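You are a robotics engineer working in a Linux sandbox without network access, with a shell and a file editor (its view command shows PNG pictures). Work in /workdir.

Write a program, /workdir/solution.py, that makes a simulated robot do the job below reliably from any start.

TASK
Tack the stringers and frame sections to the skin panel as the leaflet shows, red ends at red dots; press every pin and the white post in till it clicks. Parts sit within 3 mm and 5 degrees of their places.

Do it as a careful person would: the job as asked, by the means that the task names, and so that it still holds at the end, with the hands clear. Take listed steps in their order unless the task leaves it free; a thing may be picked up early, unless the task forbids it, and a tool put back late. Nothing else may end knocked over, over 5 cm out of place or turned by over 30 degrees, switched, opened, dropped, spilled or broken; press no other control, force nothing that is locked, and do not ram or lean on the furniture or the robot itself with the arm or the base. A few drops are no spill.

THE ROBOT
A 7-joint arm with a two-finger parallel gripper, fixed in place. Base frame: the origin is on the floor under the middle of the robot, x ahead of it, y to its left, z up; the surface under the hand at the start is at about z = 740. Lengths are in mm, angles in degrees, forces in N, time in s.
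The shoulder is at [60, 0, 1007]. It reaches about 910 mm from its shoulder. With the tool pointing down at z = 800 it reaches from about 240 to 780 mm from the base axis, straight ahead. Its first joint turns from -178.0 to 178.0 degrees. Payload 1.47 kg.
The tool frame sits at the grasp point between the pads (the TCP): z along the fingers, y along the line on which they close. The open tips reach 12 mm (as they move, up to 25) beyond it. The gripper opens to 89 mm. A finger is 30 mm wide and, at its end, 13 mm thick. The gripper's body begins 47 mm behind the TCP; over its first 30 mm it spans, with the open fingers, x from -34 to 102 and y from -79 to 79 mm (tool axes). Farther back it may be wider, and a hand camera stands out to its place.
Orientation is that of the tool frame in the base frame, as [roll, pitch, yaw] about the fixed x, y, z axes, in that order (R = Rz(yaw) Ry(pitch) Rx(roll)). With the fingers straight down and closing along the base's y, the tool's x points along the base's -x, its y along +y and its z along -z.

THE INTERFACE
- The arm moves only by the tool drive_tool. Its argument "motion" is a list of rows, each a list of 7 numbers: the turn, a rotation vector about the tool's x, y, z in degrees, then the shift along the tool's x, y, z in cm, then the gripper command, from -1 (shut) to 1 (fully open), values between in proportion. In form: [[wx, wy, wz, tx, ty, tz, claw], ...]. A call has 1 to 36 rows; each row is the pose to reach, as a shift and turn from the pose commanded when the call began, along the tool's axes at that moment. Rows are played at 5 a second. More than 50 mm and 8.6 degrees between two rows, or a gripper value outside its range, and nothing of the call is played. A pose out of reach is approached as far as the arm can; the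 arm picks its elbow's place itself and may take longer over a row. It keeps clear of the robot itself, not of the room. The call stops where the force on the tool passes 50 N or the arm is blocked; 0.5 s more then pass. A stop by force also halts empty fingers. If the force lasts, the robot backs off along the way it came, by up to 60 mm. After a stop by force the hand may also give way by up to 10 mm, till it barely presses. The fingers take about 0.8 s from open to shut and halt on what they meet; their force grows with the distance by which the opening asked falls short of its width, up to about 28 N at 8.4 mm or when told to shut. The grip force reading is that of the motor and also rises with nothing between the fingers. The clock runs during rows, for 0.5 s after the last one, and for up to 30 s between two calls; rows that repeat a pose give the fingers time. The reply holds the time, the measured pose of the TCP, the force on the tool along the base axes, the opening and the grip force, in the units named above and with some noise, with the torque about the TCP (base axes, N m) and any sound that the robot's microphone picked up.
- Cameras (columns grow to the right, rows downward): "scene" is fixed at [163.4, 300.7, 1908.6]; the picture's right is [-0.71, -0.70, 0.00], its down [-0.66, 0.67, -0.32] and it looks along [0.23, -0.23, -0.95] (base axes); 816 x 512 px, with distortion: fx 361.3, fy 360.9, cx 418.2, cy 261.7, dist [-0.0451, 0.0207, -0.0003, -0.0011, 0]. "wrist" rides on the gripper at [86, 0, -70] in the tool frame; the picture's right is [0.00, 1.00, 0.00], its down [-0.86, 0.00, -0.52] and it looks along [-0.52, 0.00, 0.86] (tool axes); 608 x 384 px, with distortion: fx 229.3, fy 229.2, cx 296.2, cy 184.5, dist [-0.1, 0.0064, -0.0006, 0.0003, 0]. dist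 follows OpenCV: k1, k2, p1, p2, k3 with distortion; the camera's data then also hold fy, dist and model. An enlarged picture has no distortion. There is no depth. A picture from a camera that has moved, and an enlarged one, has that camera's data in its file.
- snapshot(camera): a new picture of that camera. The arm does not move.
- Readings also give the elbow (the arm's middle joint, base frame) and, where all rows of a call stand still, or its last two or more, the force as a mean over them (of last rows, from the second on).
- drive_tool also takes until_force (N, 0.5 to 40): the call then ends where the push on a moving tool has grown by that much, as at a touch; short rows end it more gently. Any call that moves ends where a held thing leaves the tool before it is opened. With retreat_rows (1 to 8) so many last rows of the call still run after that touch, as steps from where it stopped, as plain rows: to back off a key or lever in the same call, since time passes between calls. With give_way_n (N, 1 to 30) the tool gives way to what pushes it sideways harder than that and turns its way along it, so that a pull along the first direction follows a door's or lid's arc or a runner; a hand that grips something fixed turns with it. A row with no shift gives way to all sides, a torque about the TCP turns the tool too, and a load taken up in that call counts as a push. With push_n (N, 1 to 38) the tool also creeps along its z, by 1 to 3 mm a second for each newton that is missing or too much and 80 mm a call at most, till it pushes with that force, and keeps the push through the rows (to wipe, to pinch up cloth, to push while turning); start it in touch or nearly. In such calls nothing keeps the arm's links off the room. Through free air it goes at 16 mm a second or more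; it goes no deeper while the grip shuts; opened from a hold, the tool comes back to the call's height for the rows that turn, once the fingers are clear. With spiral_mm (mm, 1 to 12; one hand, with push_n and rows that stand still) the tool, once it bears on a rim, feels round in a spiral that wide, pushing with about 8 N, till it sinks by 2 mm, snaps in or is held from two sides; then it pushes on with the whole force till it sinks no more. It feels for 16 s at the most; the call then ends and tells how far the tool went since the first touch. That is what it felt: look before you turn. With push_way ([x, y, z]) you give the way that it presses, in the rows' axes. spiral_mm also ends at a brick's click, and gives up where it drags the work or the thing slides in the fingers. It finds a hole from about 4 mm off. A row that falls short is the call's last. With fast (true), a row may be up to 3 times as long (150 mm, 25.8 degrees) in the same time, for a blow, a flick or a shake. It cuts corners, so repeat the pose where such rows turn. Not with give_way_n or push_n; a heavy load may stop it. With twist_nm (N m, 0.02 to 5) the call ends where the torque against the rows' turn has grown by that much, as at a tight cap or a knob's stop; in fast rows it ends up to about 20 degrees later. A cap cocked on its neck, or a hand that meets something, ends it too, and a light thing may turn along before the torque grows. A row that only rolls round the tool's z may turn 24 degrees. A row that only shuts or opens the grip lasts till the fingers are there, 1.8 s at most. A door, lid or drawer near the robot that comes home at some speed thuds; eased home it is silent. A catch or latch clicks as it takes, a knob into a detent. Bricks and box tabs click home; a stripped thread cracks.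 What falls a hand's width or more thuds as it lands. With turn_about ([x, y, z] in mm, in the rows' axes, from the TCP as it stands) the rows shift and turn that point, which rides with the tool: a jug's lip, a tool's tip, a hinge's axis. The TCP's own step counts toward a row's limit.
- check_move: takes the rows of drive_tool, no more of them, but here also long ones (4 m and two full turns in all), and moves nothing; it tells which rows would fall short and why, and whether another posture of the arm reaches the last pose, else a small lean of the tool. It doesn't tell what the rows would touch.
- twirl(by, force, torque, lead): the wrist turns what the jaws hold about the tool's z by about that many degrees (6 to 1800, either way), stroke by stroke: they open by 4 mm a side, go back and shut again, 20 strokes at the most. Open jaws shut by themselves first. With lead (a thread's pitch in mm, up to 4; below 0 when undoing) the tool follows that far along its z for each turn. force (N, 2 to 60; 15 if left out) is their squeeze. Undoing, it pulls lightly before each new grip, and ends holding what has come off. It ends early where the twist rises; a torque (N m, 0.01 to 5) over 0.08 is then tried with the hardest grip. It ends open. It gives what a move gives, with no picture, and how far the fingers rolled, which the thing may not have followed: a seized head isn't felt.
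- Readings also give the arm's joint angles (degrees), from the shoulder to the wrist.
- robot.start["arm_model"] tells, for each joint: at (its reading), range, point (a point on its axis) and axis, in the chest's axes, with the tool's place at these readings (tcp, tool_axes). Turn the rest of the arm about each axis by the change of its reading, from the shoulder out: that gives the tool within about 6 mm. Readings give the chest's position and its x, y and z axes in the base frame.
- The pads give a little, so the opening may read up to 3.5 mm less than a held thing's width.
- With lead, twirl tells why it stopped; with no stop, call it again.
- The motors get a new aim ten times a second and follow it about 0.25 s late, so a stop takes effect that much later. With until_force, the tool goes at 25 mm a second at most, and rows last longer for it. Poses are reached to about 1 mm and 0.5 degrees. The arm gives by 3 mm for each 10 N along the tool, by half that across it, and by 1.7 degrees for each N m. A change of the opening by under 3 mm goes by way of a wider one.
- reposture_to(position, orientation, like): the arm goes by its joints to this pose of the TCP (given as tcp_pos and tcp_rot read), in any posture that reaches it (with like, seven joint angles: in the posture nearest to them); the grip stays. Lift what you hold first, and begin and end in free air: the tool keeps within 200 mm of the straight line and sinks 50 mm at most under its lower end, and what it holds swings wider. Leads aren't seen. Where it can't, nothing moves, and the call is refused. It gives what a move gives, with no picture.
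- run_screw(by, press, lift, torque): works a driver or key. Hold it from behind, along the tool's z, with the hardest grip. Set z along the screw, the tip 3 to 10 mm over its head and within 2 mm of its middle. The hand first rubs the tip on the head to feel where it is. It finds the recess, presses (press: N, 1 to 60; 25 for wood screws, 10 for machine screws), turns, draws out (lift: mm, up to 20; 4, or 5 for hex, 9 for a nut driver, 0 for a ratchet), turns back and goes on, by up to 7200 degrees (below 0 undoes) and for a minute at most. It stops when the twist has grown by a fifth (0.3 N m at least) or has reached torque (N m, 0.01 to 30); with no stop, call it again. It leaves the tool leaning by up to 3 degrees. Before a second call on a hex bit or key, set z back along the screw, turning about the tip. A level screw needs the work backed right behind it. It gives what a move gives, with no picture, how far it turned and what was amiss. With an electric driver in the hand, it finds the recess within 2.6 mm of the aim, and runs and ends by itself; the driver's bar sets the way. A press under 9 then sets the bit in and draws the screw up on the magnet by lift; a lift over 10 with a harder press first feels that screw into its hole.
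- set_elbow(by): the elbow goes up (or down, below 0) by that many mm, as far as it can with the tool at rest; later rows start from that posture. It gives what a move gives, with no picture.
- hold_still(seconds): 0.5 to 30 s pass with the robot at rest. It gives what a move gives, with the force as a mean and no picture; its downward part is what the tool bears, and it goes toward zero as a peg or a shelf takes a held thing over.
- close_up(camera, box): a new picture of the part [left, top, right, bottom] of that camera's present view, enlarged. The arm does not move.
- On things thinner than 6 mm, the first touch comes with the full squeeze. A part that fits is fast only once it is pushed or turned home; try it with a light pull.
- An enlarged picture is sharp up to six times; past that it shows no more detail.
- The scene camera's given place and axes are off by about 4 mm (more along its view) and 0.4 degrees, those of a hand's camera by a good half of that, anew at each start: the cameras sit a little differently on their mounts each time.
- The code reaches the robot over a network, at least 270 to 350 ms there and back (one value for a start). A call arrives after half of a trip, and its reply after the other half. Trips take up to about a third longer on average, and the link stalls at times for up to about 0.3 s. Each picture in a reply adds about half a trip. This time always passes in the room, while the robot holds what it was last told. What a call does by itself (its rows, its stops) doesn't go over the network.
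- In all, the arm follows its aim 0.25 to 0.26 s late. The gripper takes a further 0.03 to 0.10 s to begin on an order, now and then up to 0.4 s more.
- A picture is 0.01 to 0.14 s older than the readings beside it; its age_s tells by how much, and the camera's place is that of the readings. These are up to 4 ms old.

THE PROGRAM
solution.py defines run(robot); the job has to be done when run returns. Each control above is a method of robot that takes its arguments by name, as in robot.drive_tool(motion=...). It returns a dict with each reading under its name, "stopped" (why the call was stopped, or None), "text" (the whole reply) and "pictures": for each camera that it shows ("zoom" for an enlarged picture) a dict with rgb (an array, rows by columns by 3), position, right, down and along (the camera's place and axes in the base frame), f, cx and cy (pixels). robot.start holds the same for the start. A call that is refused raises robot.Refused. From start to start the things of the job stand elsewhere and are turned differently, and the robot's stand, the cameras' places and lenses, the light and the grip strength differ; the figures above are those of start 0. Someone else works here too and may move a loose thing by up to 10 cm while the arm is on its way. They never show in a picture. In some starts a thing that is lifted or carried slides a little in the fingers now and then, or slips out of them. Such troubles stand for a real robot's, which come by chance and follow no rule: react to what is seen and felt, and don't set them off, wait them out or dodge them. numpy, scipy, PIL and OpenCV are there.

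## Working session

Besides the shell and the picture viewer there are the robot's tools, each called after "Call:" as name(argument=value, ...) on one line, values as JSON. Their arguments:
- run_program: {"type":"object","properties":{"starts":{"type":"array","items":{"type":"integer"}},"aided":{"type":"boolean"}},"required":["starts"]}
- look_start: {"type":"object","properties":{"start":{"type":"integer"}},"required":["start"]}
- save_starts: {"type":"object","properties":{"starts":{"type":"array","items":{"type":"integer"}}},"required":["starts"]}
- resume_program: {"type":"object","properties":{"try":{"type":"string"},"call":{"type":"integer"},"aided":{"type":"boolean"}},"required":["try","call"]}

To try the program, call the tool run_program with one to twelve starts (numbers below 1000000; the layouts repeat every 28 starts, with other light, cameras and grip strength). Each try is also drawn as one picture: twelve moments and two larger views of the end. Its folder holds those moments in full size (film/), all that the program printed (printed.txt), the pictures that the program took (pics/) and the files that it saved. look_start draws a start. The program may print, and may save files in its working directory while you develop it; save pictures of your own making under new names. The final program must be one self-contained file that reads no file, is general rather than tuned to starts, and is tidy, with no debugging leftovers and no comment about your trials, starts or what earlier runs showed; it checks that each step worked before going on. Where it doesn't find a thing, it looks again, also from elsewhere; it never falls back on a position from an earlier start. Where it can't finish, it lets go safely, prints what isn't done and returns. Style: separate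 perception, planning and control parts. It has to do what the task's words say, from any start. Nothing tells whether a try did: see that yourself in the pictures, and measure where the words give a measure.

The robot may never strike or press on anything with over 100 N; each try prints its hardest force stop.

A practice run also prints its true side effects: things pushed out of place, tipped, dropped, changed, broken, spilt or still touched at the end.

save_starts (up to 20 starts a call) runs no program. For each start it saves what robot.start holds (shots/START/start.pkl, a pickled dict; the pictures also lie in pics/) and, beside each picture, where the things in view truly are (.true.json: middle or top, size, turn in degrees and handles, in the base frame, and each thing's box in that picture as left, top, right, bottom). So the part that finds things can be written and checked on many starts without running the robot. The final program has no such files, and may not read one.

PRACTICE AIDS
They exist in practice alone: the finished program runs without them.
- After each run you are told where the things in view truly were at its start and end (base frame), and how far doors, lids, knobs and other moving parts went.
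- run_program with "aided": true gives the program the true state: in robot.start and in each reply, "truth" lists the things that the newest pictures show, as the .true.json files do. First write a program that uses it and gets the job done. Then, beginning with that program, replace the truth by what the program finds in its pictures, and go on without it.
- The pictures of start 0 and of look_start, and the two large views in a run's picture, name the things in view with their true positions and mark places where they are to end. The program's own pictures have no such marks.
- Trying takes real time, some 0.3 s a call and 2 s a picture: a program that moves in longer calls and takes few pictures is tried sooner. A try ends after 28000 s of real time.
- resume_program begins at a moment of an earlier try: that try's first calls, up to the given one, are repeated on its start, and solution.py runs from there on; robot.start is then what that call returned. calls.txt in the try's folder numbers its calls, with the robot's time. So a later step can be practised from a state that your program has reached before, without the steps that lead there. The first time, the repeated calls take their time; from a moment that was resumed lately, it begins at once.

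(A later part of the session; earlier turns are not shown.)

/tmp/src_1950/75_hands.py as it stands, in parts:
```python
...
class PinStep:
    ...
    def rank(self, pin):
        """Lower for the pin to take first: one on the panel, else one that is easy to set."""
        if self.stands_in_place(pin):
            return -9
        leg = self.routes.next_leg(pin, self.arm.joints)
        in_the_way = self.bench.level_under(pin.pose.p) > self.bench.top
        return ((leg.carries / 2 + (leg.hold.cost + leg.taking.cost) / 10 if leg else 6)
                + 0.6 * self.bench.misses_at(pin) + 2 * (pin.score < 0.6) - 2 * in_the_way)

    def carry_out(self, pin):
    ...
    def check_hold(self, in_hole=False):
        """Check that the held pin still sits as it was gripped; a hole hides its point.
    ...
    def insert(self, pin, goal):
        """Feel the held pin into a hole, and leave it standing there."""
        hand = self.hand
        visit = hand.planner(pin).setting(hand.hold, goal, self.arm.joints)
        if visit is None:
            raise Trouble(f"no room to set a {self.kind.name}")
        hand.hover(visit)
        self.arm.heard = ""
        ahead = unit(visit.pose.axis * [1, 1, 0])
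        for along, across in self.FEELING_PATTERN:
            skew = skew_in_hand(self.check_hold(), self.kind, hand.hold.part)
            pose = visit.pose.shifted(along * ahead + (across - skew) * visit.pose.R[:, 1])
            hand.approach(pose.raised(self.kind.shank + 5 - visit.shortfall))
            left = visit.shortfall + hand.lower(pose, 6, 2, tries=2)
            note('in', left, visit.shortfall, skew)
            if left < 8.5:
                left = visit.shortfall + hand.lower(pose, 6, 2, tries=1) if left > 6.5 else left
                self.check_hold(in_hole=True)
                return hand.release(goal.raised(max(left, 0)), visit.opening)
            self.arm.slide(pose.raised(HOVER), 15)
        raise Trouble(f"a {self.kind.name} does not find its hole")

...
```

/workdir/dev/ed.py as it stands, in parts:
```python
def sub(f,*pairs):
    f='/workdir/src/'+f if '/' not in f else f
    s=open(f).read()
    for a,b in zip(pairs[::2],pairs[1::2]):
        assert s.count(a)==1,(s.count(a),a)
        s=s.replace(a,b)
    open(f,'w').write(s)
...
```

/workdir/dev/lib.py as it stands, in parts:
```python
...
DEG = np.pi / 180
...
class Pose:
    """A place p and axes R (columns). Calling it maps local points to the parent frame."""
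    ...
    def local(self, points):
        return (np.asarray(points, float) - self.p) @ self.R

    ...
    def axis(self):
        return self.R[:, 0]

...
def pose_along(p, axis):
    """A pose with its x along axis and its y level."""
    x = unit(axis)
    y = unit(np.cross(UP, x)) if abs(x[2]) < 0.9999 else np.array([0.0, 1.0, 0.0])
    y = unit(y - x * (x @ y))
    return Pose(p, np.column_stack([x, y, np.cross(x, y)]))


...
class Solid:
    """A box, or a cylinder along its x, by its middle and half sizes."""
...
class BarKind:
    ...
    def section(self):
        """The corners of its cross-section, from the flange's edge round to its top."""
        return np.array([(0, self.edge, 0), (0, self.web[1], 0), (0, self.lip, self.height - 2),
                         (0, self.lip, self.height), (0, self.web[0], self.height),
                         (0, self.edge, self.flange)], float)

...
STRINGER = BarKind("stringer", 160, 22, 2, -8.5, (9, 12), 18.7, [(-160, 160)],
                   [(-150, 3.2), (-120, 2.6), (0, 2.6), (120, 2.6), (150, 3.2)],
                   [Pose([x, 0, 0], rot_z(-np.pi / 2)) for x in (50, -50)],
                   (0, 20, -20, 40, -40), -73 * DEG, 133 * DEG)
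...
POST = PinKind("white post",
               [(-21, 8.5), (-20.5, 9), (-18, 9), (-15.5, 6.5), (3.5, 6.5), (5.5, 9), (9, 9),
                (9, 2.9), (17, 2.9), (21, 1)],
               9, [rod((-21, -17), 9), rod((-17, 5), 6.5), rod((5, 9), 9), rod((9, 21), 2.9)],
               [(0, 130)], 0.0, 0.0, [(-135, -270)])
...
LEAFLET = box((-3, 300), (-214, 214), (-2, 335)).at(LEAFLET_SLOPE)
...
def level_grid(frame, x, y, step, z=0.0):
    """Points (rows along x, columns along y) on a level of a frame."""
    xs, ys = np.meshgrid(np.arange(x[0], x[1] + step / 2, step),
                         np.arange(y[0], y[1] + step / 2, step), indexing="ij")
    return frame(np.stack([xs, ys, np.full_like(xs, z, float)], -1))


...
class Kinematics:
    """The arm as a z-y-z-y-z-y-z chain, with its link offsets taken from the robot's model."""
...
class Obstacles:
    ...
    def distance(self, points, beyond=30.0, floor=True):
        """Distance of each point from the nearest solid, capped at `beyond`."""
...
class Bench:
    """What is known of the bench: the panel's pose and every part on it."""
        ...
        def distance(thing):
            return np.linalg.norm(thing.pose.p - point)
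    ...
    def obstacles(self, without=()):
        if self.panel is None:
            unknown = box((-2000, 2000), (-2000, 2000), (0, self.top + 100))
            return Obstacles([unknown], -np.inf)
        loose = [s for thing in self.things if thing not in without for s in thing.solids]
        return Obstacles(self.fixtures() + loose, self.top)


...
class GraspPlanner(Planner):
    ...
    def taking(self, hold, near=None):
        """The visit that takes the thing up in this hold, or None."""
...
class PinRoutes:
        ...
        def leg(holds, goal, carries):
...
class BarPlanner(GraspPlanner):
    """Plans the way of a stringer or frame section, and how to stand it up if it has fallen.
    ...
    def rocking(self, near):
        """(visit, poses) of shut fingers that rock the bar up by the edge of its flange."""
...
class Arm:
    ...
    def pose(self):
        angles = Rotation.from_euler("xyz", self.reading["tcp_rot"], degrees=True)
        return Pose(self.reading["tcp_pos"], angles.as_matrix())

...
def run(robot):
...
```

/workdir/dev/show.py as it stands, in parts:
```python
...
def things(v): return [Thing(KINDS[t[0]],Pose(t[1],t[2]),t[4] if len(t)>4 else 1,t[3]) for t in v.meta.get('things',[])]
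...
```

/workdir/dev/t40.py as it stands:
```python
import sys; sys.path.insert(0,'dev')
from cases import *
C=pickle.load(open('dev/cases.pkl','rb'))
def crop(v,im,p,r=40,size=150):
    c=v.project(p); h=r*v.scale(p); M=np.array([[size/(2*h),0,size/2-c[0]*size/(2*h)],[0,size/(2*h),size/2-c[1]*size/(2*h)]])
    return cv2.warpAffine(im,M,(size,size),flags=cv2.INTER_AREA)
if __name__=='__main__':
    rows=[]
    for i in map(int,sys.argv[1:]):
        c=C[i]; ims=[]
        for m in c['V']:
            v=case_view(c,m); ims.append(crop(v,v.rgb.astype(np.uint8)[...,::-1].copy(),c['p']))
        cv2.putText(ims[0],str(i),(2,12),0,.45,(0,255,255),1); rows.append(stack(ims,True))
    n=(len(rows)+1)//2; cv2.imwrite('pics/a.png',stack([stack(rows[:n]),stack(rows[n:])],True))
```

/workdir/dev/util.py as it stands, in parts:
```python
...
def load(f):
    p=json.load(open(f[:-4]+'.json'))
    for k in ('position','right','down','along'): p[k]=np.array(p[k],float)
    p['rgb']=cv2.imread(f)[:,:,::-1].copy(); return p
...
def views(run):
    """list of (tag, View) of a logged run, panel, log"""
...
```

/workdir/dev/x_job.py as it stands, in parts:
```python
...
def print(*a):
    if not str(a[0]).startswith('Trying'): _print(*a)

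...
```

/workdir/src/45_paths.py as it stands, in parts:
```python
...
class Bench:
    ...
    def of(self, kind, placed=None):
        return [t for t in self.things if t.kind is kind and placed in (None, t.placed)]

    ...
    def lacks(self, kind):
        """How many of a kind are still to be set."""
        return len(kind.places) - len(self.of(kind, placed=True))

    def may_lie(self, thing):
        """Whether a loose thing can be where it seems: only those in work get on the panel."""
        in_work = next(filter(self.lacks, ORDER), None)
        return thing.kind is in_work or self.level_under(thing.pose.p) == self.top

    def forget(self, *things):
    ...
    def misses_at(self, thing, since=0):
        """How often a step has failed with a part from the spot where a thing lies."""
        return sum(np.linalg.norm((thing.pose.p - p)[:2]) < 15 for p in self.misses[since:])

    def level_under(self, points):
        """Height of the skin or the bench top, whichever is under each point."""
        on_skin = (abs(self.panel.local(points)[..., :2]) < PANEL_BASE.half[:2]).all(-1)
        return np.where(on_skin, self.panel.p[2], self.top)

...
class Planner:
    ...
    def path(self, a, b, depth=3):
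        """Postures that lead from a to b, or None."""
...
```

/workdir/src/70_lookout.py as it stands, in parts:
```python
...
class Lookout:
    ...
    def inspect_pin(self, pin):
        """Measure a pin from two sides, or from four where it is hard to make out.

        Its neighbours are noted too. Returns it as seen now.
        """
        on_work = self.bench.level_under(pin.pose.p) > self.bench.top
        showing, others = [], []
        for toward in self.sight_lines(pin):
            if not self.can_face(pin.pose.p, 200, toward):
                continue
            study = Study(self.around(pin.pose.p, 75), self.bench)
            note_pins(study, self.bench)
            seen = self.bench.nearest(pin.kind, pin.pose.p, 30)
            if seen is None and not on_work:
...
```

```bash
cd /workdir && cat > /tmp/e2.py <<'E'
import sys; sys.path.insert(0,'dev')
from ed import *
sub('src/75_hands.py','''                self.check_hold(in_hole=True)
''','''                if self.kind is not POST:
                    self.check_hold(in_hole=True)
''','''        """Lower for the pin to take first: one on the panel, else one that is easy to set."""
''','''        """Lower for the pin to take first: one that is easy to set, or in the way on the panel.

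        What seems to lie on the panel comes last if all pins are accounted for elsewhere.
        """
''','''        in_the_way = self.bench.level_under(pin.pose.p) > self.bench.top
        return ((leg.carries / 2 + (leg.hold.cost + leg.taking.cost) / 10 if leg else 6)
                + 0.6 * self.bench.misses_at(pin) + 2 * (pin.score < 0.6) - 2 * in_the_way)
''','''        elsewhere = sum(other.score > 0.5 and not self.bench.on_panel(other)
                        for other in self.bench.of(self.kind, placed=False))
        priority = self.bench.on_panel(pin) * (2 if elsewhere < self.bench.lacks(self.kind) else -8)
        return ((leg.carries / 2 + (leg.hold.cost + leg.taking.cost) / 10 if leg else 6)
                + 0.6 * self.bench.misses_at(pin) + 2 * (pin.score < 0.6) - priority)
''')
sub('src/45_paths.py','''        return thing.kind is in_work or self.level_under(thing.pose.p) == self.top
''','''        return thing.kind is in_work or not self.on_panel(thing)

    def on_panel(self, thing):
        return self.level_under(thing.pose.p) > self.top
''')
sub('src/70_lookout.py','on_work = self.bench.level_under(pin.pose.p) > self.bench.top','on_work = self.bench.on_panel(pin)')
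E
python3 /tmp/e2.py && dev/build.sh dev/x_log.py dev/x_job.py && python3 dev/calls.py 051_start17 380-406 | cut -c1-200; python3 dev/show.py 051_start17 3 0.8 375-406r
```

```text
3083 solution.py
380 hold  t 631 [407.8, 114.8, 860.9] [180, 37, 150] F [0.11, 0.05, -0.02] g 13.8  
381 hold  t 632 [407.8, 114.8, 860.9] [180, 37, 150] F [-0.1, -0.22, -0.15] g 13.8  
382 clos hand
383 driv until=10 t 636 [405.5, 115.9, 821.1] [180, 37, 150] F [-0.3, 0.5, -0.4] g 13.8  
384 driv until=6 t 637 [407.2, 115.3, 818.5] [180, 37, 150] F [0.1, 1.0, 0.1] g 13.8 stopped in row 4: the force on the tool changed by as much as was aske 
385 driv until=6 t 639 [407.5, 114.3, 818.2] [180, 37, 149] F [0.7, 0.4, 0.6] g 13.8 stopped in row 3: the force on the tool changed by as much as was aske 
386 driv  t 640 [407.3, 112.8, 861.6] [-180, 37, 150] F [0.5, -0.3, -0.6] g 13.8  
387 hold  t 641 [407.3, 113.0, 861.8] [-180, 37, 150] F [-0.26, -0.15, -0.01] g 13.8  
388 clos hand
389 driv until=10 t 644 [404.7, 115.0, 822.1] [-180, 37, 150] F [-0.1, 0.6, -0.6] g 13.8  
390 driv until=6 t 646 [406.2, 115.6, 818.0] [180, 37, 150] F [1.1, 0.3, 0.2] g 13.8 stopped in row 5: the force on the tool changed by as much as was aske 
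391 driv until=6 t 648 [406.4, 116.1, 817.7] [180, 37, 150] F [0.4, -0.4, -0.4] g 13.8 stopped in row 3: the force on the tool changed by as much as was aske 
392 driv  t 649 [406.1, 115.8, 861.6] [180, 37, 150] F [0.3, -0.4, -0.8] g 13.8  
393 hold  t 650 [406.1, 115.9, 861.6] [180, 37, 150] F [-0.09, -0.51, -0.22] g 13.8  
394 clos hand
395 driv until=10 t 653 [410.1, 114.6, 823.0] [180, 37, 150] F [0.1, 0.2, -0.2] g 13.8  
396 driv until=6 t 655 [411.0, 114.8, 817.6] [180, 37, 150] F [-0.1, 0.4, 0.9] g 13.8 stopped in row 6: the force on the tool changed by as much as was aske 
397 driv until=6 t 657 [411.0, 114.9, 817.3] [-180, 37, 150] F [0.0, -0.1, 0.3] g 13.8 stopped in row 3: the force on the tool changed by as much as was aske 
398 driv  t 658 [411.6, 114.1, 860.6] [180, 37, 150] F [0.9, -0.1, 0.0] g 13.8  
399 hold  t 659 [411.7, 114.0, 860.4] [180, 37, 150] F [0.12, 0.39, -0.05] g 13.8  
400 clos hand
401 driv until=10 t 662 [409.1, 118.3, 821.1] [180, 37, 150] F [-0.7, 0.8, -0.5] g 13.8  
402 driv until=6 t 664 [409.8, 117.7, 816.9] [180, 37, 150] F [-1.6, 0.6, 1.3] g 13.8 stopped in row 5: the force on the tool changed by as much as was aske 
403 driv until=6 t 666 [410.7, 117.3, 816.4] [-180, 37, 150] F [-0.3, -0.4, 0.3] g 13.8 stopped in row 3: the force on the tool changed by as much as was aske 
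404 driv  t 667 [410.5, 119.1, 861.0] [180, 37, 150] F [-1.2, 0.1, 0.0] g 13.8  
405 hold  t 668 [410.4, 119.1, 861.0] [180, 37, 150] F [0.2, -0.12, -0.34] g 13.8  
406 clos hand
```

View /workdir/pics/a.png

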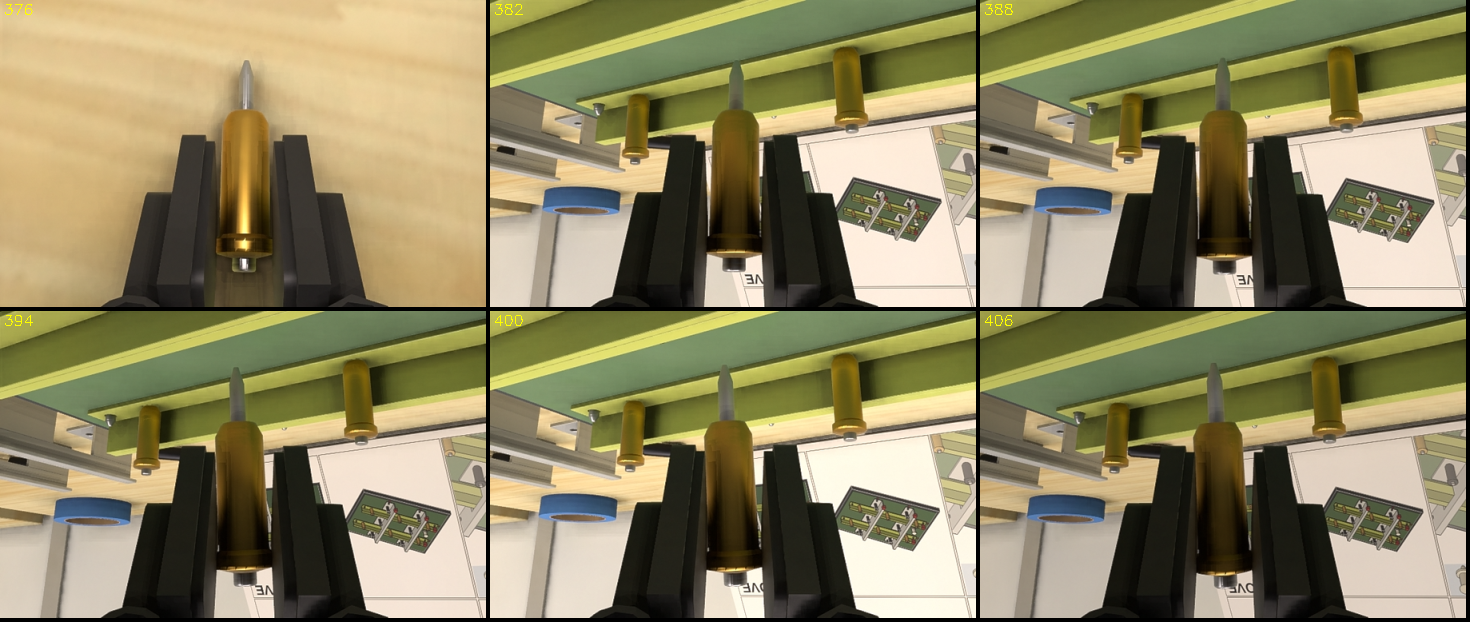

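```bash
cd /workdir; cat src/55_righting.py src/57_shoving.py; cat dev/t46.py
```

```text
LIP_OVERLAP = 5.5


def pinch(roll, tips, width, station, facing, cost=0.0):
    """The hold across a bar, with the fingertips at a point (y, z) of its section.

    The hand is straight above the bar when the bar has this roll.
    """
    R = rot_x(-roll) @ attitude(facing)
    return Hold(Pose([station, *tips] - finger_reach(width) * R[:, 2], R).inverse(), width, cost)


def bar_holds(kind):
    """Holds from above, across the web and the lip."""
    return [pinch(0, (kind.spine, kind.flange + above + 4 * (kind is FRAME)),
                  kind.lip - kind.web[0], station, facing, abs(station) / 25 + above / 4)
            for facing, station, above in itertools.product(
                (0, np.pi), (0, 18, -18, 36, -36), (3, 6, 14) + (20,) * (kind is FRAME))]


def base_hold(kind, depth, station, facing, cost=0.0):
    """The hold on a bar that is upside down, across the width of its flange."""
    return pinch(np.pi, ((kind.edge + kind.web[1]) / 2, depth), kind.web[1] - kind.edge,
                 station, facing, cost)


def salvage_holds(kind):
    """Holds from all round a bar's section, for a bar that has fallen."""
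    edge, _, _, tip, _, _ = kind.section[:, 1:]
    span = tip - edge
    downward = unit([-span[1], span[0]])
    holds = bar_holds(kind)
    for facing, station, depth in itertools.product((0, np.pi), kind.stations, (12, 8, 5)):
        cost = abs(station) / 25 + 8 / depth
        holds += [
            pinch(-np.pi / 2, (kind.edge + depth, kind.flange / 2), kind.flange,
                  station, facing, cost),
            base_hold(kind, depth, station, facing, cost),
            pinch(np.pi / 2, (kind.web[1] - depth, kind.height / 2), kind.height,
                  station, facing, cost),
            pinch(np.arctan2(*-downward), edge + span / 2 + downward * (depth - 3),
                  np.linalg.norm(span), station, facing, cost + 1)]
    return holds


class BarPlanner(GraspPlanner):
    """Plans the way of a stringer or frame section, and how to stand it up if it has fallen.

    From a roof it is tipped upside down and laid on its side; from its side it is rocked
    onto its flange. From any other pose it is carried to a free spot first.
    """

    PLAY = (20, 14, 9, 6)

    def rests_at(self, roll):
        return abs(wrap(self.thing.pose.roll - roll)) < 9 * DEG

    def rocking(self, near):
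        """(visit, poses) of shut fingers that rock the bar up by the edge of its flange."""
        kind, pose = self.thing.kind, self.thing.pose
        heel = pose(kind.section[1])
        ground = pose_along(heel, pose.axis * [1, 1, 0])
        landing = level_grid(ground, (-kind.half_length, kind.half_length),
                             (kind.edge - kind.web[1] - 6, -2), 5, 6)
        if (not self.rests_at(kind.side_roll) or abs(pose.axis[2]) > 0.02
                or abs(heel[2] - self.bench.level_under(heel)) > 2.5
                or self.obstacles.distance(landing).min() < 3):
            return None, None
        for station, facing in itertools.product(kind.stations, (0, np.pi)):
            R = attitude(bearing(pose.axis) + facing)
            edge = ground.local(pose(kind.section[5] + [station, 0, 0]))
            arc = [Pose(ground(rot_x(angle) @ edge + [0, -4, finger_reach(0)]), R)
                   for angle in (*np.radians((0, 15, 30, 45, 58)), -kind.side_roll - 6 * DEG)]
            visit = self.visit(arc[0], 0, [0], near)
            if visit and visit.cost < 3 and self.room(arc[-1], [0]) > LEAST_ROOM:
                return visit, arc[1:]
        return None, None

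    def tipping(self, near):
        """(hold, visit) for a bar that lies like a roof: one fingertip goes on top of its lip."""
        kind, options = self.thing.kind, []
        if not self.rests_at(kind.roof_roll):
            return None, None
        across = rot_x(-kind.roof_roll)[:, 1]
        edge, _, lip, *_ = kind.section
        gap = (edge - lip) @ across + 8
        tips = (lip + across * (LIP_OVERLAP + gap / 2))[1:]
        for station, facing in itertools.product(kind.stations, (0, np.pi)):
            pose = pinch(kind.roof_roll, tips, gap, station, facing).tool(self.thing.pose)
            visit = self.visit(pose.raised(-4), gap, [gap], near)
            if visit is not None:
                visit.pose = pose
                options.append((visit.cost + abs(station) / 25 + self.tried_before(pose),
                                base_hold(kind, kind.height - 4.5, station, facing), visit))
        cost, hold, visit = min(options, key=lambda option: option[0], default=(np.inf, None, None))
        return (hold, visit) if cost < 5 else (None, None)

    def free_strips(self, near):
        """Level poses on the bench top along which the bar has room, the handiest first."""
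        kind = self.thing.kind
        along = np.linspace(-kind.half_length, kind.half_length, 13)
        strips = []
        for angle in bearing(self.bench.panel.axis) + np.arange(0, 180, 15) * DEG:
            spots = self.bench_spots(25)
            lines = spots[:, None] + along[:, None] * heading(angle) + 6 * UP
            x, y, _ = np.moveaxis(self.bench.panel.local(lines), -1, 0)
            room = np.minimum(self.obstacles.distance(lines, 100, floor=False),
                              np.minimum(x - BENCH_X[0] + 20, BENCH_Y[1] - abs(y))).min(1)
            cost = self.awkwardness(spots, near) / 2 - room / 15
            strips += [(cost[i], Pose(spots[i], rot_z(angle)))
                       for i in np.nonzero(room > kind.height + 5)[0]]
        return [strip for _, strip in sorted(strips, key=lambda strip: strip[0])]

    def laying(self, hold, near):
        """(bar pose, visit) that lays the held bar down as nearly upright as the hold allows."""
        kind = self.thing.kind
        held = np.arctan2(*-hold.part.R[2, 1:])
        roll = next(roll for roll in (0, 42 * DEG, kind.side_roll, -132 * DEG, kind.roof_roll)
                    if abs(wrap(roll - held)) < STEEPEST_ROLL)
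        corners = kind.section @ rot_x(roll).T
        resting = Pose([0, -corners[:, 1].mean(), -corners[:, 2].min()], rot_x(roll))
        for strip in self.free_strips(self.kin.tool(near).p)[:60]:
            for way, drop in itertools.product((0, np.pi), (0.3, 3, 6)):
                pose = strip @ Pose(R=rot_z(way)) @ resting
                visit = self.placing(hold, pose.raised(drop), near)
                if (visit is not None and visit.cost < 3
                        and self.room(withdrawn(visit.pose), [visit.opening]) > LEAST_ROOM):
                    visit.shortfall = drop + 3
                    return pose, visit
        return None, None


def withdrawn(pose):
    """Where a tool that lies far over to one side goes, level, to get out from under a bar."""
    return pose.shifted(-50 * unit(pose.R[:, 2] * [1, 1, 0]) * (abs(pose.R[2, 1]) > 0.5))
@dataclass
class Shove:
    """A short move of a thing over the surface, by the tool's `stroke` from a visit.

    The thing is pinched if the visit has an opening. Else the shut fingers push it from
    behind, or drag it from on top.
    """
    visit: Visit
    stroke: np.ndarray
    result: Pose
    on_top: bool = False


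class ShovePlanner(GraspPlanner):
    """Plans how to get a thing out of a spot that is too tight for any hold."""

    def __init__(self, kinematics, bench, thing):
        super().__init__(kinematics, bench, thing)
        kind = thing.kind
        self.rolls = isinstance(kind, PinKind)
        if self.rolls:
            stations = np.arange(kind.head + 1, kind.shoulder - 3, 3)
            self.ridge = (thing.pose(stations[:, None] * [1, 0, 0])
                          + np.interp(stations, *np.array(kind.outline).T)[:, None] * UP)
            self.holds = [hold for hold in carrying_holds(kind) if hold.part.R[2, 2] < -0.99]
            askew = wrap(4 * (bearing(bench.panel.axis) - bearing(thing.pose.axis))) / 4
            askew *= abs(askew) < 12 * DEG
            self.pinches = [end_hold(kind, askew + facing, 0, side * shift, above)
                            for shift in (7, 11, 13, 15, 16, 17, 18, 19) for side in (1, -1)
                            for facing in (np.pi / 2, -np.pi / 2) for above in (0, 3.2)]
        else:
            corner = max(kind.section[::-1], key=lambda corner: round(thing.pose(corner)[2]))
            self.ridge = thing.pose(corner + np.arange(-15, 21, 5)[:, None] * [1, 0, 0])
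            self.holds = bar_holds(kind) if thing.upright else salvage_holds(kind)
            self.pinches = []

    def ease(self, pose):
        """2 if the thing could be taken up from a pose, 1 if only pinched there, else 0."""
        def fits(hold):
            tool = hold.tool(pose)
            return (tool.R[2, 2] < -0.65 and self.room(tool, [hold.width + 12]) > 2
                    and self.posture(tool)[0] is not None)
        if self.thing_free(pose, 45 * UP) and any(map(fits, self.holds)):
            return 2
        return int(any(map(fits, self.pinches)))

    def pads_on_top(self, slip):
        """Poses of the shut fingertips on the ridge that stay on it while it slips under them."""
        options = []
        for along, quarter in itertools.product((self.bench.panel, self.thing.pose), range(4)):
            R = attitude(bearing(along.axis) + quarter * np.pi / 2)
            middles = level_grid(Pose(self.ridge.mean(0), R), (-30, 30), (-30, 30), 2).reshape(-1, 3)
            inside = [((FINGER_HALF_WIDTH, 13) - abs((ridge - middles[:, None]) @ R)[..., :2]).min(-1)
                      for ridge in (self.ridge, self.ridge + slip)]
            margin = np.sort(np.minimum(*inside), 1)[:, -3]
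            middles[:, 2] = np.where(inside[0] > -2, self.ridge[:, 2], 0).max(1)
            rim = shell((-FINGER_HALF_WIDTH, FINGER_HALF_WIDTH), (-13, 13), (0, 0), 4) @ R.T
            useful = np.nonzero(margin > -1.5)[0]
            room = np.min([self.obstacles.distance(middles[useful, None] + rim + height * UP, 6)
                           for height in (0, 7, 25)], (0, 2)) if len(useful) else []
            options += [(min(margin[i], 6) + min(space, 3), Pose(middles[i] + finger_reach(0) * UP, R))
                        for i, space in zip(useful, room) if space > LEAST_ROOM]
        return [pose for _, pose in sorted(options, key=lambda option: -option[0])]

    def rakes(self, way):
        """Poses of the shut fingers just behind the thing; they may lean the way they push."""
        itself, middle = Obstacles(self.thing.solids, -np.inf), self.ridge.mean(0)
        behind = (np.r_[middle[:2], self.bench.level_under(middle) + 2.5]
                  - np.arange(8, 54, 2)[:, None] * way)
        leans = [(0, 0), *itertools.product((20, 35, 50), (0, 25, -25))]
        for (tilt, aside), quarter in itertools.product(leans, range(4)):
            toward = bearing(way) + aside * DEG
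            R = turn(tilt * DEG * heading(toward + np.pi / 2)) @ attitude(toward + quarter * np.pi / 2)
            fingers = finger_points(0) @ R.T
            tips = (finger_reach(0) * R[:, 2])[:2]
            places = behind - [*tips, fingers[:, 2].min()]
            free = itself.distance(places[:, None] + fingers[fingers[:, 2] < 20], 4).min(1) > 2.5
            if free.any():
                yield Pose(places[free.argmax()], R)

    def shifts(self):
        """Free level shifts of the thing that make it easier to get at, the best first."""
        pose, lesser = self.thing.pose, []
        for length, angle in itertools.product((12, 18, 26, 38, 60, 90, 130), np.arange(16) * np.pi / 8):
            shift = length * heading(bearing(self.bench.panel.axis) + angle)
            topples = not self.rolls and self.thing.upright and shift @ pose.R[:, 1] > 0
            if not topples and self.thing_free(pose.raised(1.8), shift):
                ease = self.ease(pose.shifted(shift))
                if ease == 2:
                    yield shift
                elif ease == 1:
                    lesser.append(shift)
        yield from lesser

    def shoving(self, near):
        """The best Shove, or None. A pin that is dragged crosswise rolls, at half the pace."""
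        def hand_free(start, stroke, gap):
            return all(self.room(start.shifted(t * stroke), [gap]) > LEAST_ROOM for t in (0.3, 0.6, 1))

        def shut_visit(starts, stroke):
            for start in starts:
                visit = hand_free(start, stroke, 0) and self.visit(start, 0, [0], near)
                if visit and visit.cost + self.tried_before(start) < 4:
                    return visit
            return None

        pinches = [visit for visit in (self.taking(hold, near) for hold in self.pinches)
                   if visit and visit.cost < 4]
        across = unit(np.cross(UP, self.thing.pose.axis))
        for shift in self.shifts():
            result = self.thing.pose.shifted(shift)
            for visit in pinches:
                if hand_free(visit.pose, shift, visit.opening):
                    return Shove(visit, shift, result)
            stroke = shift + 3 * unit(shift)
            visit = shut_visit(self.rakes(unit(shift)), stroke)
            if visit:
                return Shove(visit, stroke, result)
            stroke = shift + self.rolls * across * (shift @ across)
            visit = shut_visit(self.pads_on_top(shift - stroke)[:400:5], stroke)
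            if visit:
                return Shove(visit, stroke, result, on_top=True)
        return None
import sys,time; sys.path.insert(0,'dev')
from t40 import *
kin={}
def setup(i):
    c=C[i]; b=case_bench(c); s=int(c['run'].split('start')[1])%28
    st=pickle.load(open(f'/workdir/shots/{s}/start.pkl','rb')); pin=Thing(KINDS[c['kind']],pose_along(*c['fit'])); b.things.append(pin)
    return Kinematics(st),b,pin,np.radians(st['joint angles'])
if __name__=='__main__':
  for i in map(int,sys.argv[1:]) if sys.argv[1:] else range(len(C)):
    kin,b,pin,q=setup(i); tag=''; t0=time.time()
    for _ in range(3):
        g=PinPlanner(kin,b,pin); h,v=g.best_taking(carrying_holds(pin.kind),q) if g.thing_free(pin.pose,45*UP) else (None,None)
        if h: tag+='%.1f'%h.cost; break
        sh=ShovePlanner(kin,b,pin).shoving(q)
        if sh is None: tag+='X'; break
        tag+='P' if sh.visit.opening else 'D' if sh.on_top else 'R'; pin.pose=sh.result
    print(f'{i}{pin.kind.name[0]}',tag,end=' | ',flush=True)
```

```bash
cd /workdir && cat src/40_kinematics.py; cat dev/x_chaos.py dev/x_data.py dev/x_job.py
```

```text
# ======================================================================================
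# Planning: the arm and its hand
# ======================================================================================

FINGER_HALF_WIDTH = 15.0
WIDEST_GAP = 88.0


def finger_reach(gap):
    """How far the fingertips stand beyond the TCP; they move on an arc."""
    return 25.2 - 55 + np.sqrt(55 ** 2 - (gap / 2 - 9.5) ** 2)


@functools.lru_cache(maxsize=64)
def finger_points(gap):
    """Points on both fingers in the tool frame."""
    wide, face, tip = (-FINGER_HALF_WIDTH, FINGER_HALF_WIDTH), gap / 2, finger_reach(gap)
    one = np.vstack([shell(wide, (face, face + 13), (tip - 18, tip), 3.4),
                     shell(wide, (face, face + 14), (tip - 42, tip - 23), 7),
                     shell((-14, 14), (face, face + 32), (tip - 72, tip - 50), 12)])
    return np.vstack([one, one * [1, -1, 1]])


HAND_POINTS = np.vstack([
    shell((-28, 30), (-53, 53), (-160, -48), 18),
    shell((-7, 7), (-88, 88), (-97, -50), 16),
    shell((-58, -32), (-20, 20), (-124, -86), 13),
    Pose([94, 0, -85], rot_y(-31 * DEG))(shell((-13, 13), (-14, 14), (-13, 13), 9)),
    np.linspace([38, 0, -128], [82, 0, -98], 5)])


class Kinematics:
    """The arm as a z-y-z-y-z-y-z chain, with its link offsets taken from the robot's model."""

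    def __init__(self, start):
        model = start["arm_model"]
        chest = Pose(start["chest position"], np.array(start["chest axes"]).T)
        self.low, self.high = np.radians(model["range"]).T
        upright, joints = Pose(), []
        for point, axis, angle in zip(model["point"], model["axis"], np.radians(model["at"])):
            joints.append(upright(point))
            undo = turn(-angle * unit(axis))
            upright = upright @ Pose(point - undo @ point, undo)
        tool = upright @ Pose(model["tcp"], np.array(model["tool_axes"]).T)
        in_plane = np.array([1.0, 0.0, 1.0])
        self.shoulder = chest(joints[0])
        self.upper = (joints[3] - joints[0]) * in_plane
        self.fore = (joints[5] - joints[3]) * in_plane
        self.hand = (tool.p - joints[5]) * in_plane
        self.mount = tool.R.round()
        self.refused = []

    def links(self, q):
        """Elbow, wrist, wrist axis, TCP and tool axes for an array of postures."""
        upper = rot_z(q[:, 0]) @ rot_y(q[:, 1]) @ rot_z(q[:, 2])
        fore = upper @ rot_y(q[:, 3])
        hand = fore @ rot_z(q[:, 4]) @ rot_y(q[:, 5])
        elbow = self.shoulder + upper @ self.upper
        wrist = elbow + fore @ self.fore
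        tool = hand @ rot_z(q[:, 6]) @ self.mount
        return elbow, wrist, hand[:, :, 1], wrist + hand @ self.hand, tool

    def tool(self, q):
        *_, p, R = self.links(q[None])
        return Pose(p[0], R[0])

    def postures(self, pose):
        """Joint angles that reach a pose: a closed-form solution for each last-joint angle."""
        q7 = np.arange(-171, 172, 1.5) * DEG
        hand = pose.R @ self.mount.T @ rot_z(-q7)
        span = pose.p - hand @ self.hand - self.shoulder
        a, b = np.linalg.norm(self.upper), np.linalg.norm(self.fore)
        bend = ((span ** 2).sum(1) - a * a - b * b) / (2 * a * b)
        q7, hand, span, bend = (x[abs(bend) < 1] for x in (q7, hand, span, bend))
        q4 = np.arctan2(*self.upper[::2]) - np.arctan2(*self.fore[::2]) + np.arccos(bend)
        folded = self.upper + rot_y(q4) @ self.fore
        splay = q4 - np.arctan2(folded[:, 0], folded[:, 2])
        line = unit(span)
        side = np.cross(line, hand[:, :, 1])
        swivel = (-np.cos(splay) * (line * hand[:, :, 1]).sum(1)
                  / (np.sin(splay) * np.linalg.norm(side, axis=1) + 1e-12))
        q7, hand, q4, splay, line, side, swivel = (
            x[abs(swivel) <= 1] for x in (q7, hand, q4, splay, line, unit(side), swivel))
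        found = []
        for sign in (1, -1):
            hinge = (swivel[:, None] * side
                     + sign * np.sqrt(1 - swivel ** 2)[:, None] * np.cross(line, side))
            along = np.cos(splay)[:, None] * line + np.sin(splay)[:, None] * np.cross(hinge, line)
            fore = np.stack([np.cross(hinge, along), hinge, along], -1)
            upper, wrist = fore @ rot_y(-q4), fore.transpose(0, 2, 1) @ hand
            q1 = np.arctan2(upper[:, 1, 2], upper[:, 0, 2])
            q2 = np.arccos(np.clip(upper[:, 2, 2], -1, 1))
            q3 = np.arctan2(upper[:, 2, 1], -upper[:, 2, 0])
            q5 = np.arctan2(-wrist[:, 0, 1], wrist[:, 1, 1])
            q6 = np.arctan2(-wrist[:, 2, 0], wrist[:, 2, 2])
            found += [np.c_[q1, q2, q3, q4, q5, q6, q7],
                      np.c_[wrap(q1 + np.pi), -q2, wrap(q3 + np.pi), q4, q5, q6, q7]]
        q = np.vstack(found)
        within = ((q > self.low + 4 * DEG) & (q < self.high - 4 * DEG)).all(1)
        return q[within & (abs(q[:, 2]) < 100 * DEG)]

    def strain(self, q):
        """How awkward each posture is: elbow swung out, joints near their ends, arm taut."""
        def over(value, limit):
            return np.maximum(0, value - limit * DEG)
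        size = abs(q)
        return (0.5 * size[:, 2] + 2 * over(size[:, 2], 50) + 0.15 * size[:, 4]
                + 1.5 * over(size[:, 4], 110) + 4 * over(size[:, 6], 150)
                + 2 * over(size[:, 0], 100) + 2 * over(-q[:, 1], 25) + 2 * over(q[:, 1], 90)
                + 2.5 * over(-q[:, 3], -50) + 4 * over(q[:, 3], 155)
                + 1.5 * over(-q[:, 5], -20) + 3 * over(q[:, 5], 125))

    def spheres(self, q):
        """Middles (postures x spheres x 3) and radii of spheres that cover the links."""
        elbow, wrist, axis, tcp, R = self.links(q)
        middles = ([(self.shoulder + elbow) / 2]
                   + [elbow + (wrist - elbow) * t for t in (0, 0.25, 0.5, 0.75)]
                   + [wrist + axis * s for s in (-45, 45)]
                   + [tcp - R[:, :, 2] * s for s in (250, 215, 180)])
        return np.stack(middles, 1), np.array([75, 75, 75, 75, 75, 56, 56, 50, 48, 48.0])

    def folded_on_itself(self, q):
        """Whether the hand comes near the arm's own links."""
        elbow, wrist, _, tcp, R = self.links(q)
        marks = np.array([(0, 0, 10), (0, 45, -70), (0, -45, -70), (75, 0, -90), (0, 0, -160)])
        hand = tcp[:, None] + marks @ R.transpose(0, 2, 1)
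        foot = np.broadcast_to(self.shoulder - 270 * UP, elbow.shape)
        top = np.broadcast_to(self.shoulder, elbow.shape)
        near = q[:, 3] > 168 * DEG
        for a, b, room in ((foot, top, 125), (top, elbow, 125),
                           (elbow, elbow + 0.8 * (wrist - elbow), 105)):
            line, offset = (b - a)[:, None], hand - a[:, None]
            t = np.clip((offset * line).sum(2) / (line * line).sum(2), 0, 1)
            near |= np.linalg.norm(offset - t[..., None] * line, axis=2).min(1) < room
        return near

    def doubtful(self, q):
        """Whether the elbow is near its stand's mast, or the robot has refused such a posture."""
        elbow = self.links(q)[0]
        doubtful = np.hypot(elbow[:, 0] + 100, abs(elbow[:, 1]) - 260) < 170
        for posture in self.refused:
            doubtful |= abs(q - posture)[:, :6].max(1) < 8 * DEG
        return doubtful


class Obstacles:
    """A set of solids above the bench top, for distance queries."""

    def __init__(self, solids, floor):
        self.floor = floor
        self.middle = np.array([s.pose.p for s in solids])
        self.axes = np.array([s.pose.R for s in solids])
        self.half = np.array([s.half for s in solids])
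        self.round = np.array([s.round for s in solids])

    def _distances(self, points, which):
        d = abs((points[None] - self.middle[which, None]) @ self.axes[which])
        rods = self.round[which]
        d[rods, :, 1] = np.hypot(d[rods, :, 1], d[rods, :, 2])
        d[rods, :, 2] = -1e3
        d -= self.half[which, None]
        return np.linalg.norm(np.maximum(d, 0), axis=2) + np.minimum(d.max(2), 0)

    def distance(self, points, beyond=30.0, floor=True):
        """Distance of each point from the nearest solid, capped at `beyond`."""
        flat = points.reshape(-1, 3)
        middle = (flat.min(0) + flat.max(0)) / 2
        size = np.linalg.norm(flat - middle, axis=1).max()
        every = np.arange(len(self.half))
        near = every[self._distances(middle[None], every)[:, 0] < size + beyond]
        d = np.minimum(flat[:, 2] - self.floor if floor else np.full(len(flat), beyond), beyond)
        if len(near):
            d = np.minimum(d, self._distances(flat, near).min(0))
        return d.reshape(points.shape[:-1])


CHAOS = dict(pin=0.4, bar=0.3)
_lift = Hand.lift
def lift(s, *a):
    _lift(s, *a)
    if not hasattr(s, 'rng'): s.rng = np.random.default_rng(int(abs(s.bench.panel.p[1]) * 1e5) + SEED)
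    s.doom = s.rng.random() < CHAOS['bar' if isinstance(s.held.kind, BarKind) else 'pin'] and getattr(s, 'dooms', {}).get(s.held.kind, 0) < (1 if isinstance(s.held.kind, BarKind) or s.held.kind is POST else 3)
Hand.lift = lift
_travel = Arm.travel
def travel(s, planner, pose, q):
    h = JOB[0].hand
    if h.held is None or not getattr(h, 'doom', False): return _travel(s, planner, pose, q)
    h.doom = False; h.dooms = getattr(h, 'dooms', {}); h.dooms[h.held.kind] = h.dooms.get(h.held.kind, 0) + 1
    path = planner.path(s.joints, q)
    if not path: return False
    path = [s.joints] + path; t = h.rng.uniform(0.05, 0.97) * (len(path) - 1); k = int(t)
    mid = path[k] + (t - k) * (path[k + 1] - path[k])
    for x in path[1:k + 1] + [mid]: s.hop(x)
    note('\nCHAOS', h.held.kind.name[:5], *h.bench.panel.local(s.pose.p).round().astype(int))
    way = unit((pose.p - s.pose.p) * [1, 1, 0]) * min(40, np.linalg.norm((pose.p - s.pose.p)[:2]))
    s.slide(s.aim.shifted(way), 14, s.gap + 22); s.grip(s.opening); s.grip(0)
    raise Trouble('chaos')
Arm.travel = travel
SEED = 0
DROPS = {GOLD: 3, BLACK: 6, POST: 2}
def truth_pins(s, camera):
    r = s.arm.robot; tag = r.tag; r.tag = 'truth'; T = r.snapshot(camera=camera).get('truth') or []; r.tag = tag
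    out = []
    for t in T:
        if 'pin' in t['name'] or 'post' in t['name']:
            k = GOLD if 'gold' in t['name'] else BLACK if 'black' in t['name'] else POST
            tl = t['tilt'] * DEG
            p = pose_along(np.array(t['centre']) + [0, 0, s.bench.top - 740], heading(np.float64((t['yaw'] + 90) * DEG)) * np.sin(tl) - UP * np.cos(tl))
            seated = any(np.linalg.norm(o.pose.p - p.p) < 4 for o in s.bench.of(k, True))
            if not seated and s.bench.level_under(p.p) > s.bench.top and p.p[2] < s.bench.top + 90:
                th = Thing(k, p)
                flat = pose_along(*k.lying(np.r_[p.p[:2], s.bench.panel.p[2]], p.axis))
                if np.linalg.norm(flat.p - p.p) < 0.7 and np.linalg.norm(flat.axis - p.axis) < 0.03: th.pose = flat
                out.append(th)
    return out
def on_panel(s, t): return isinstance(t.kind, PinKind) and s.bench.level_under(t.pose.p) > s.bench.top
def adopt(s, T):
    for t in T:
        s.bench.forget(*[o for o in s.bench.of(t.kind, False) if on_panel(s, o) and np.linalg.norm(o.pose.p - t.pose.p) < 30])
    s.bench.things += T
_search = Lookout.search
def search(s, point):
    s.arm.robot.tag = 'search'; _search(s, point); s.arm.robot.tag = ''
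    T = truth_pins(s, 'wrist') or truth_pins(s, 'scene')
    s.bench.forget(*[o for o in s.bench.loose() if on_panel(s, o)]); s.bench.things += T
    note('search', len(T))
Lookout.search = search
_survey2 = Lookout.survey
def survey2(s):
    _survey2(s)
    if s.surveys > 1: s.search(s.bench.panel.p)
Lookout.survey = survey2
_inspect = Lookout.inspect_pin
def inspect(s, pin):
    if not on_panel(s, pin): return _inspect(s, pin)
    r = s.arm.robot; P = s.bench.panel; T = None; kind = pin.kind; first = len(r.log['pics'])
    full = not getattr(pin, 'seen', 0)
    for d in [(0, 0), (0.6, 0.1), (-0.1, 0.6), (-0.6, -0.1), (0.1, -0.6)][:5 if full else 3]:
        if s.can_face(pin.pose.p, 190, P.R @ unit([*d, 1])):
            if not T:
                T = [t for t in truth_pins(s, 'wrist') if t.kind is kind and np.linalg.norm(t.pose.p - pin.pose.p) < 80]
                if T: pin.pose = min(T, key=lambda t: np.linalg.norm(t.pose.p - pin.pose.p)).pose
            r.tag = 'case'; s.around(pin.pose.p, 60); r.tag = ''
    if not T: raise Missing(pin)
    r.log.setdefault('cases', []).append(dict(first=first, last=len(r.log['pics']), kind=kind.name, pose=[pin.pose.p.tolist(), pin.pose.R.tolist()]))
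    pin.seen = 1; pin.score = 1.0
    note('\nCASE', *P.local(pin.pose.p), int(bearing(pin.pose.axis @ P.R) / DEG), int(np.arcsin(pin.pose.axis[2]) / DEG))
    return pin
Lookout.inspect_pin = inspect
_confirm = Lookout.confirm
def confirm(s, t):
    if not on_panel(s, t): return _confirm(s, t)
    s.arm.robot.tag = 'hover'; s.around(t.pose.p, 45); s.arm.robot.tag = ''
Lookout.confirm = confirm
_insert = PinStep.insert
def insert(s, pin, goal):
    h = s.hand; b = s.bench; arm = s.arm
    if not hasattr(h, 'rng'): h.rng = np.random.default_rng(int(abs(b.panel.p[1]) * 1e5) + SEED); h.dooms = {}
    lying = sum(on_panel(s, t) for t in b.of(s.kind, False) if t is not pin)
    if h.dooms.get(s.kind, 0) >= DROPS[s.kind] or lying >= 2 or (s.kind is not POST and h.rng.random() > 0.55) or goal is not s.place: return _insert(s, pin, goal)
    visit = h.planner(pin).setting(h.hold, goal, arm.joints)
    if visit is None: return _insert(s, pin, goal)
    planner = Planner(arm.kin, b.obstacles([pin]), h.hold.part(np.vstack([x.surface() for x in pin.kind.solids])))
    for _ in range(20):
        pose = Pose(b.panel([h.rng.uniform(-100, 100), h.rng.uniform(-150, 150), 112]), visit.pose.R)
        q, _ = planner.posture(pose, arm.joints)
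        if q is not None and arm.travel(planner, pose, q): break
    h.check_grip(); h.dooms[s.kind] = h.dooms.get(s.kind, 0) + 1
    note('\nCHAOS', s.kind.name[:5], *b.panel.local(arm.pose.p).round().astype(int))
    arm.slide(arm.aim, 14, arm.gap + 22, rest=2); arm.grip(0); h.check_grip()
PinStep.insert = insert
_fill = Job.fill
def fill(s, step):
    earlier = len(s.bench.misses)
    for round_ in range(2):
        if round_: s.lookout.survey()
        for _ in range(12):
            things = [t for t in s.bench.of(step.kind, placed=False) if s.bench.misses_at(t, earlier) < 2 + round_]
            if not things: break
            if s.attempt(step, min(things, key=step.rank)): return
    note('\nGAVE UP')
    if isinstance(step.kind, BarKind) or step.kind is GOLD: raise Trouble('gave up')
    s.bench.things.append(Thing(step.kind, step.place.raised(-200), placed=True))
Job.fill = fill
SEED = 1
NOTES = []
ROBOT = []
JOB = []
def note(*a):
    NOTES.append(' '.join(f'{x:.1f}' if isinstance(x, (float, np.floating)) else str(x) for x in a) + f' @{ROBOT[0].n};')

_in_hand = Lookout.in_hand
def in_hand(s, hold):
    r = s.arm.robot; r.tag = 'hand'; v = _in_hand(s, hold); r.tag = ''
    w = JOB[0].hand; r.log['pics'][-1].update(hold=[hold.part.p.tolist(), hold.part.R.tolist()], kind=w.held.kind.name)
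    return v
Lookout.in_hand = in_hand
_init = Job.__init__
def init(s, robot):
    _init(s, robot); JOB[:] = [s]
Job.__init__ = init
_survey = Lookout.survey
def survey(s, *a):
    s.arm.robot.tag = 'survey'; _survey(s, *a); s.arm.robot.tag = ''
    note('\nsurvey', *[f'{k.name[0]}{len(s.bench.of(k, False))}' for k in ORDER])
Lookout.survey = survey
_recover = Job.recover
def recover(s, *a):
    r = s.arm.robot
    if 'truth' in r.start:
        r.tag = 'truth'; r.snapshot(camera='scene'); r.tag = ''
    _recover(s, *a)
Job.recover = recover
_shoot = HandCamera.shoot
def shoot(s, points):
    v = _shoot(s, points); b = JOB[0].bench
    s.arm.robot.log['pics'][-1]['things'] = [(o.kind.name, o.pose.p.round(2).tolist(), o.pose.R.round(5).tolist(), o.placed, float(o.score)) for o in b.things]
    return v
HandCamera.shoot = shoot
_run = run
_print = print
def print(*a):
    if not str(a[0]).startswith('Trying'): _print(*a)

@guarded
def run(robot):
    np.set_printoptions(precision=1, suppress=True); ROBOT[:] = [robot]
    try: _run(robot)
    finally:
        job = JOB[0]
        open('notes.txt', 'w').write(' '.join(NOTES) + '\n')
        _print('troubles', sum('TROUBLE' in n for n in NOTES))
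        P = job.bench.panel; C = job.lookout.camera.correction
        robot.log['leaflet'] = [job.bench.leaflet.pose.p.tolist(), job.bench.leaflet.pose.R.tolist()]; robot.log['mount'] = job.lookout.camera.mount.p.tolist(); robot.log['panel'] = [P.p.tolist(), P.R.tolist()]; robot.log['corr'] = [C.p.tolist(), C.R.tolist()]
```

```bash
cd /workdir && cat dev/t40.py | head -30; cat > dev/t52.py <<'E'
import sys; sys.path.insert(0,'dev')
from lib import *; from util import *; from show import things
def bench_at(run,n):
    V,P,L=views(run); v=[v for v in V if v.n<=n][-1]; b=Bench(P); b.things=things(v); b.leaflet=Solid(Pose(*L['leaflet']),LEAFLET.half)
    s=int(run.split('start')[1]); import os
    st=pickle.load(open(f'shots/{s if os.path.exists(f"shots/{s}") else s%28+112}/start.pkl','rb'))
    return Kinematics(st),b,np.radians(st['joint angles'])
if __name__=='__main__':
    kin,b,q=bench_at('051_start69',236)
    bar=[t for t in b.of(STRINGER) if b.panel.local(t.pose.p)[1]>500][0]
    p=BarPlanner(kin,b,bar); print(b.panel.local(bar.pose.p),bar.pose.roll/DEG,bar.pose.axis@b.panel.R,bar.pose.p)
    kind,pose=bar.kind,bar.pose
    heel=pose(kind.section[1]); ground=pose_along(heel,pose.axis*[1,1,0])
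    landing=level_grid(ground,(-kind.half_length,kind.half_length),(kind.edge-kind.web[1]-6,-2),5,6)
    print(heel[2]-b.top,p.obstacles.distance(landing).min(),p.rocking(q)[0])
    for t in b.things: print(t.kind.name[:3],b.panel.local(t.pose.p).round(),end=';')
E
python3 dev/t52.py
```

```text
import sys; sys.path.insert(0,'dev')
from cases import *
C=pickle.load(open('dev/cases.pkl','rb'))
def crop(v,im,p,r=40,size=150):
    c=v.project(p); h=r*v.scale(p); M=np.array([[size/(2*h),0,size/2-c[0]*size/(2*h)],[0,size/(2*h),size/2-c[1]*size/(2*h)]])
    return cv2.warpAffine(im,M,(size,size),flags=cv2.INTER_AREA)
if __name__=='__main__':
    rows=[]
    for i in map(int,sys.argv[1:]):
        c=C[i]; ims=[]
        for m in c['V']:
            v=case_view(c,m); ims.append(crop(v,v.rgb.astype(np.uint8)[...,::-1].copy(),c['p']))
        cv2.putText(ims[0],str(i),(2,12),0,.45,(0,255,255),1); rows.append(stack(ims,True))
    n=(len(rows)+1)//2; cv2.imwrite('pics/a.png',stack([stack(rows[:n]),stack(rows[n:])],True))
[ 29.998343   562.4649944   -9.96074154] -73.0000137353253 [ 1.00000054e+00 -1.75824639e-06  0.00000000e+00] [470.33 630.51 752.14]
0.5636584642522848 6.563658464240234 None
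fra [  35. -317.  -22.];fra [  35. -245.  -22.];str [ 10. 300. -22.];bla [-122. -488.  -16.];bla [ 257. -359.  -16.];bla [ 201. -481.  -16.];bla [ 200. -415.  -16.];bla [  19. -462.  -16.];bla [ -48. -454.  -16.];whi [-142. -429.  -13.];gol [294. 330. -16.];gol [222. 347. -16.];gol [102. 477. -16.];gol [-157.  422.  -16.];gol [-189.  359.  -16.];str [ 30. 562. -10.];gol [-82. 444. -16.];
```

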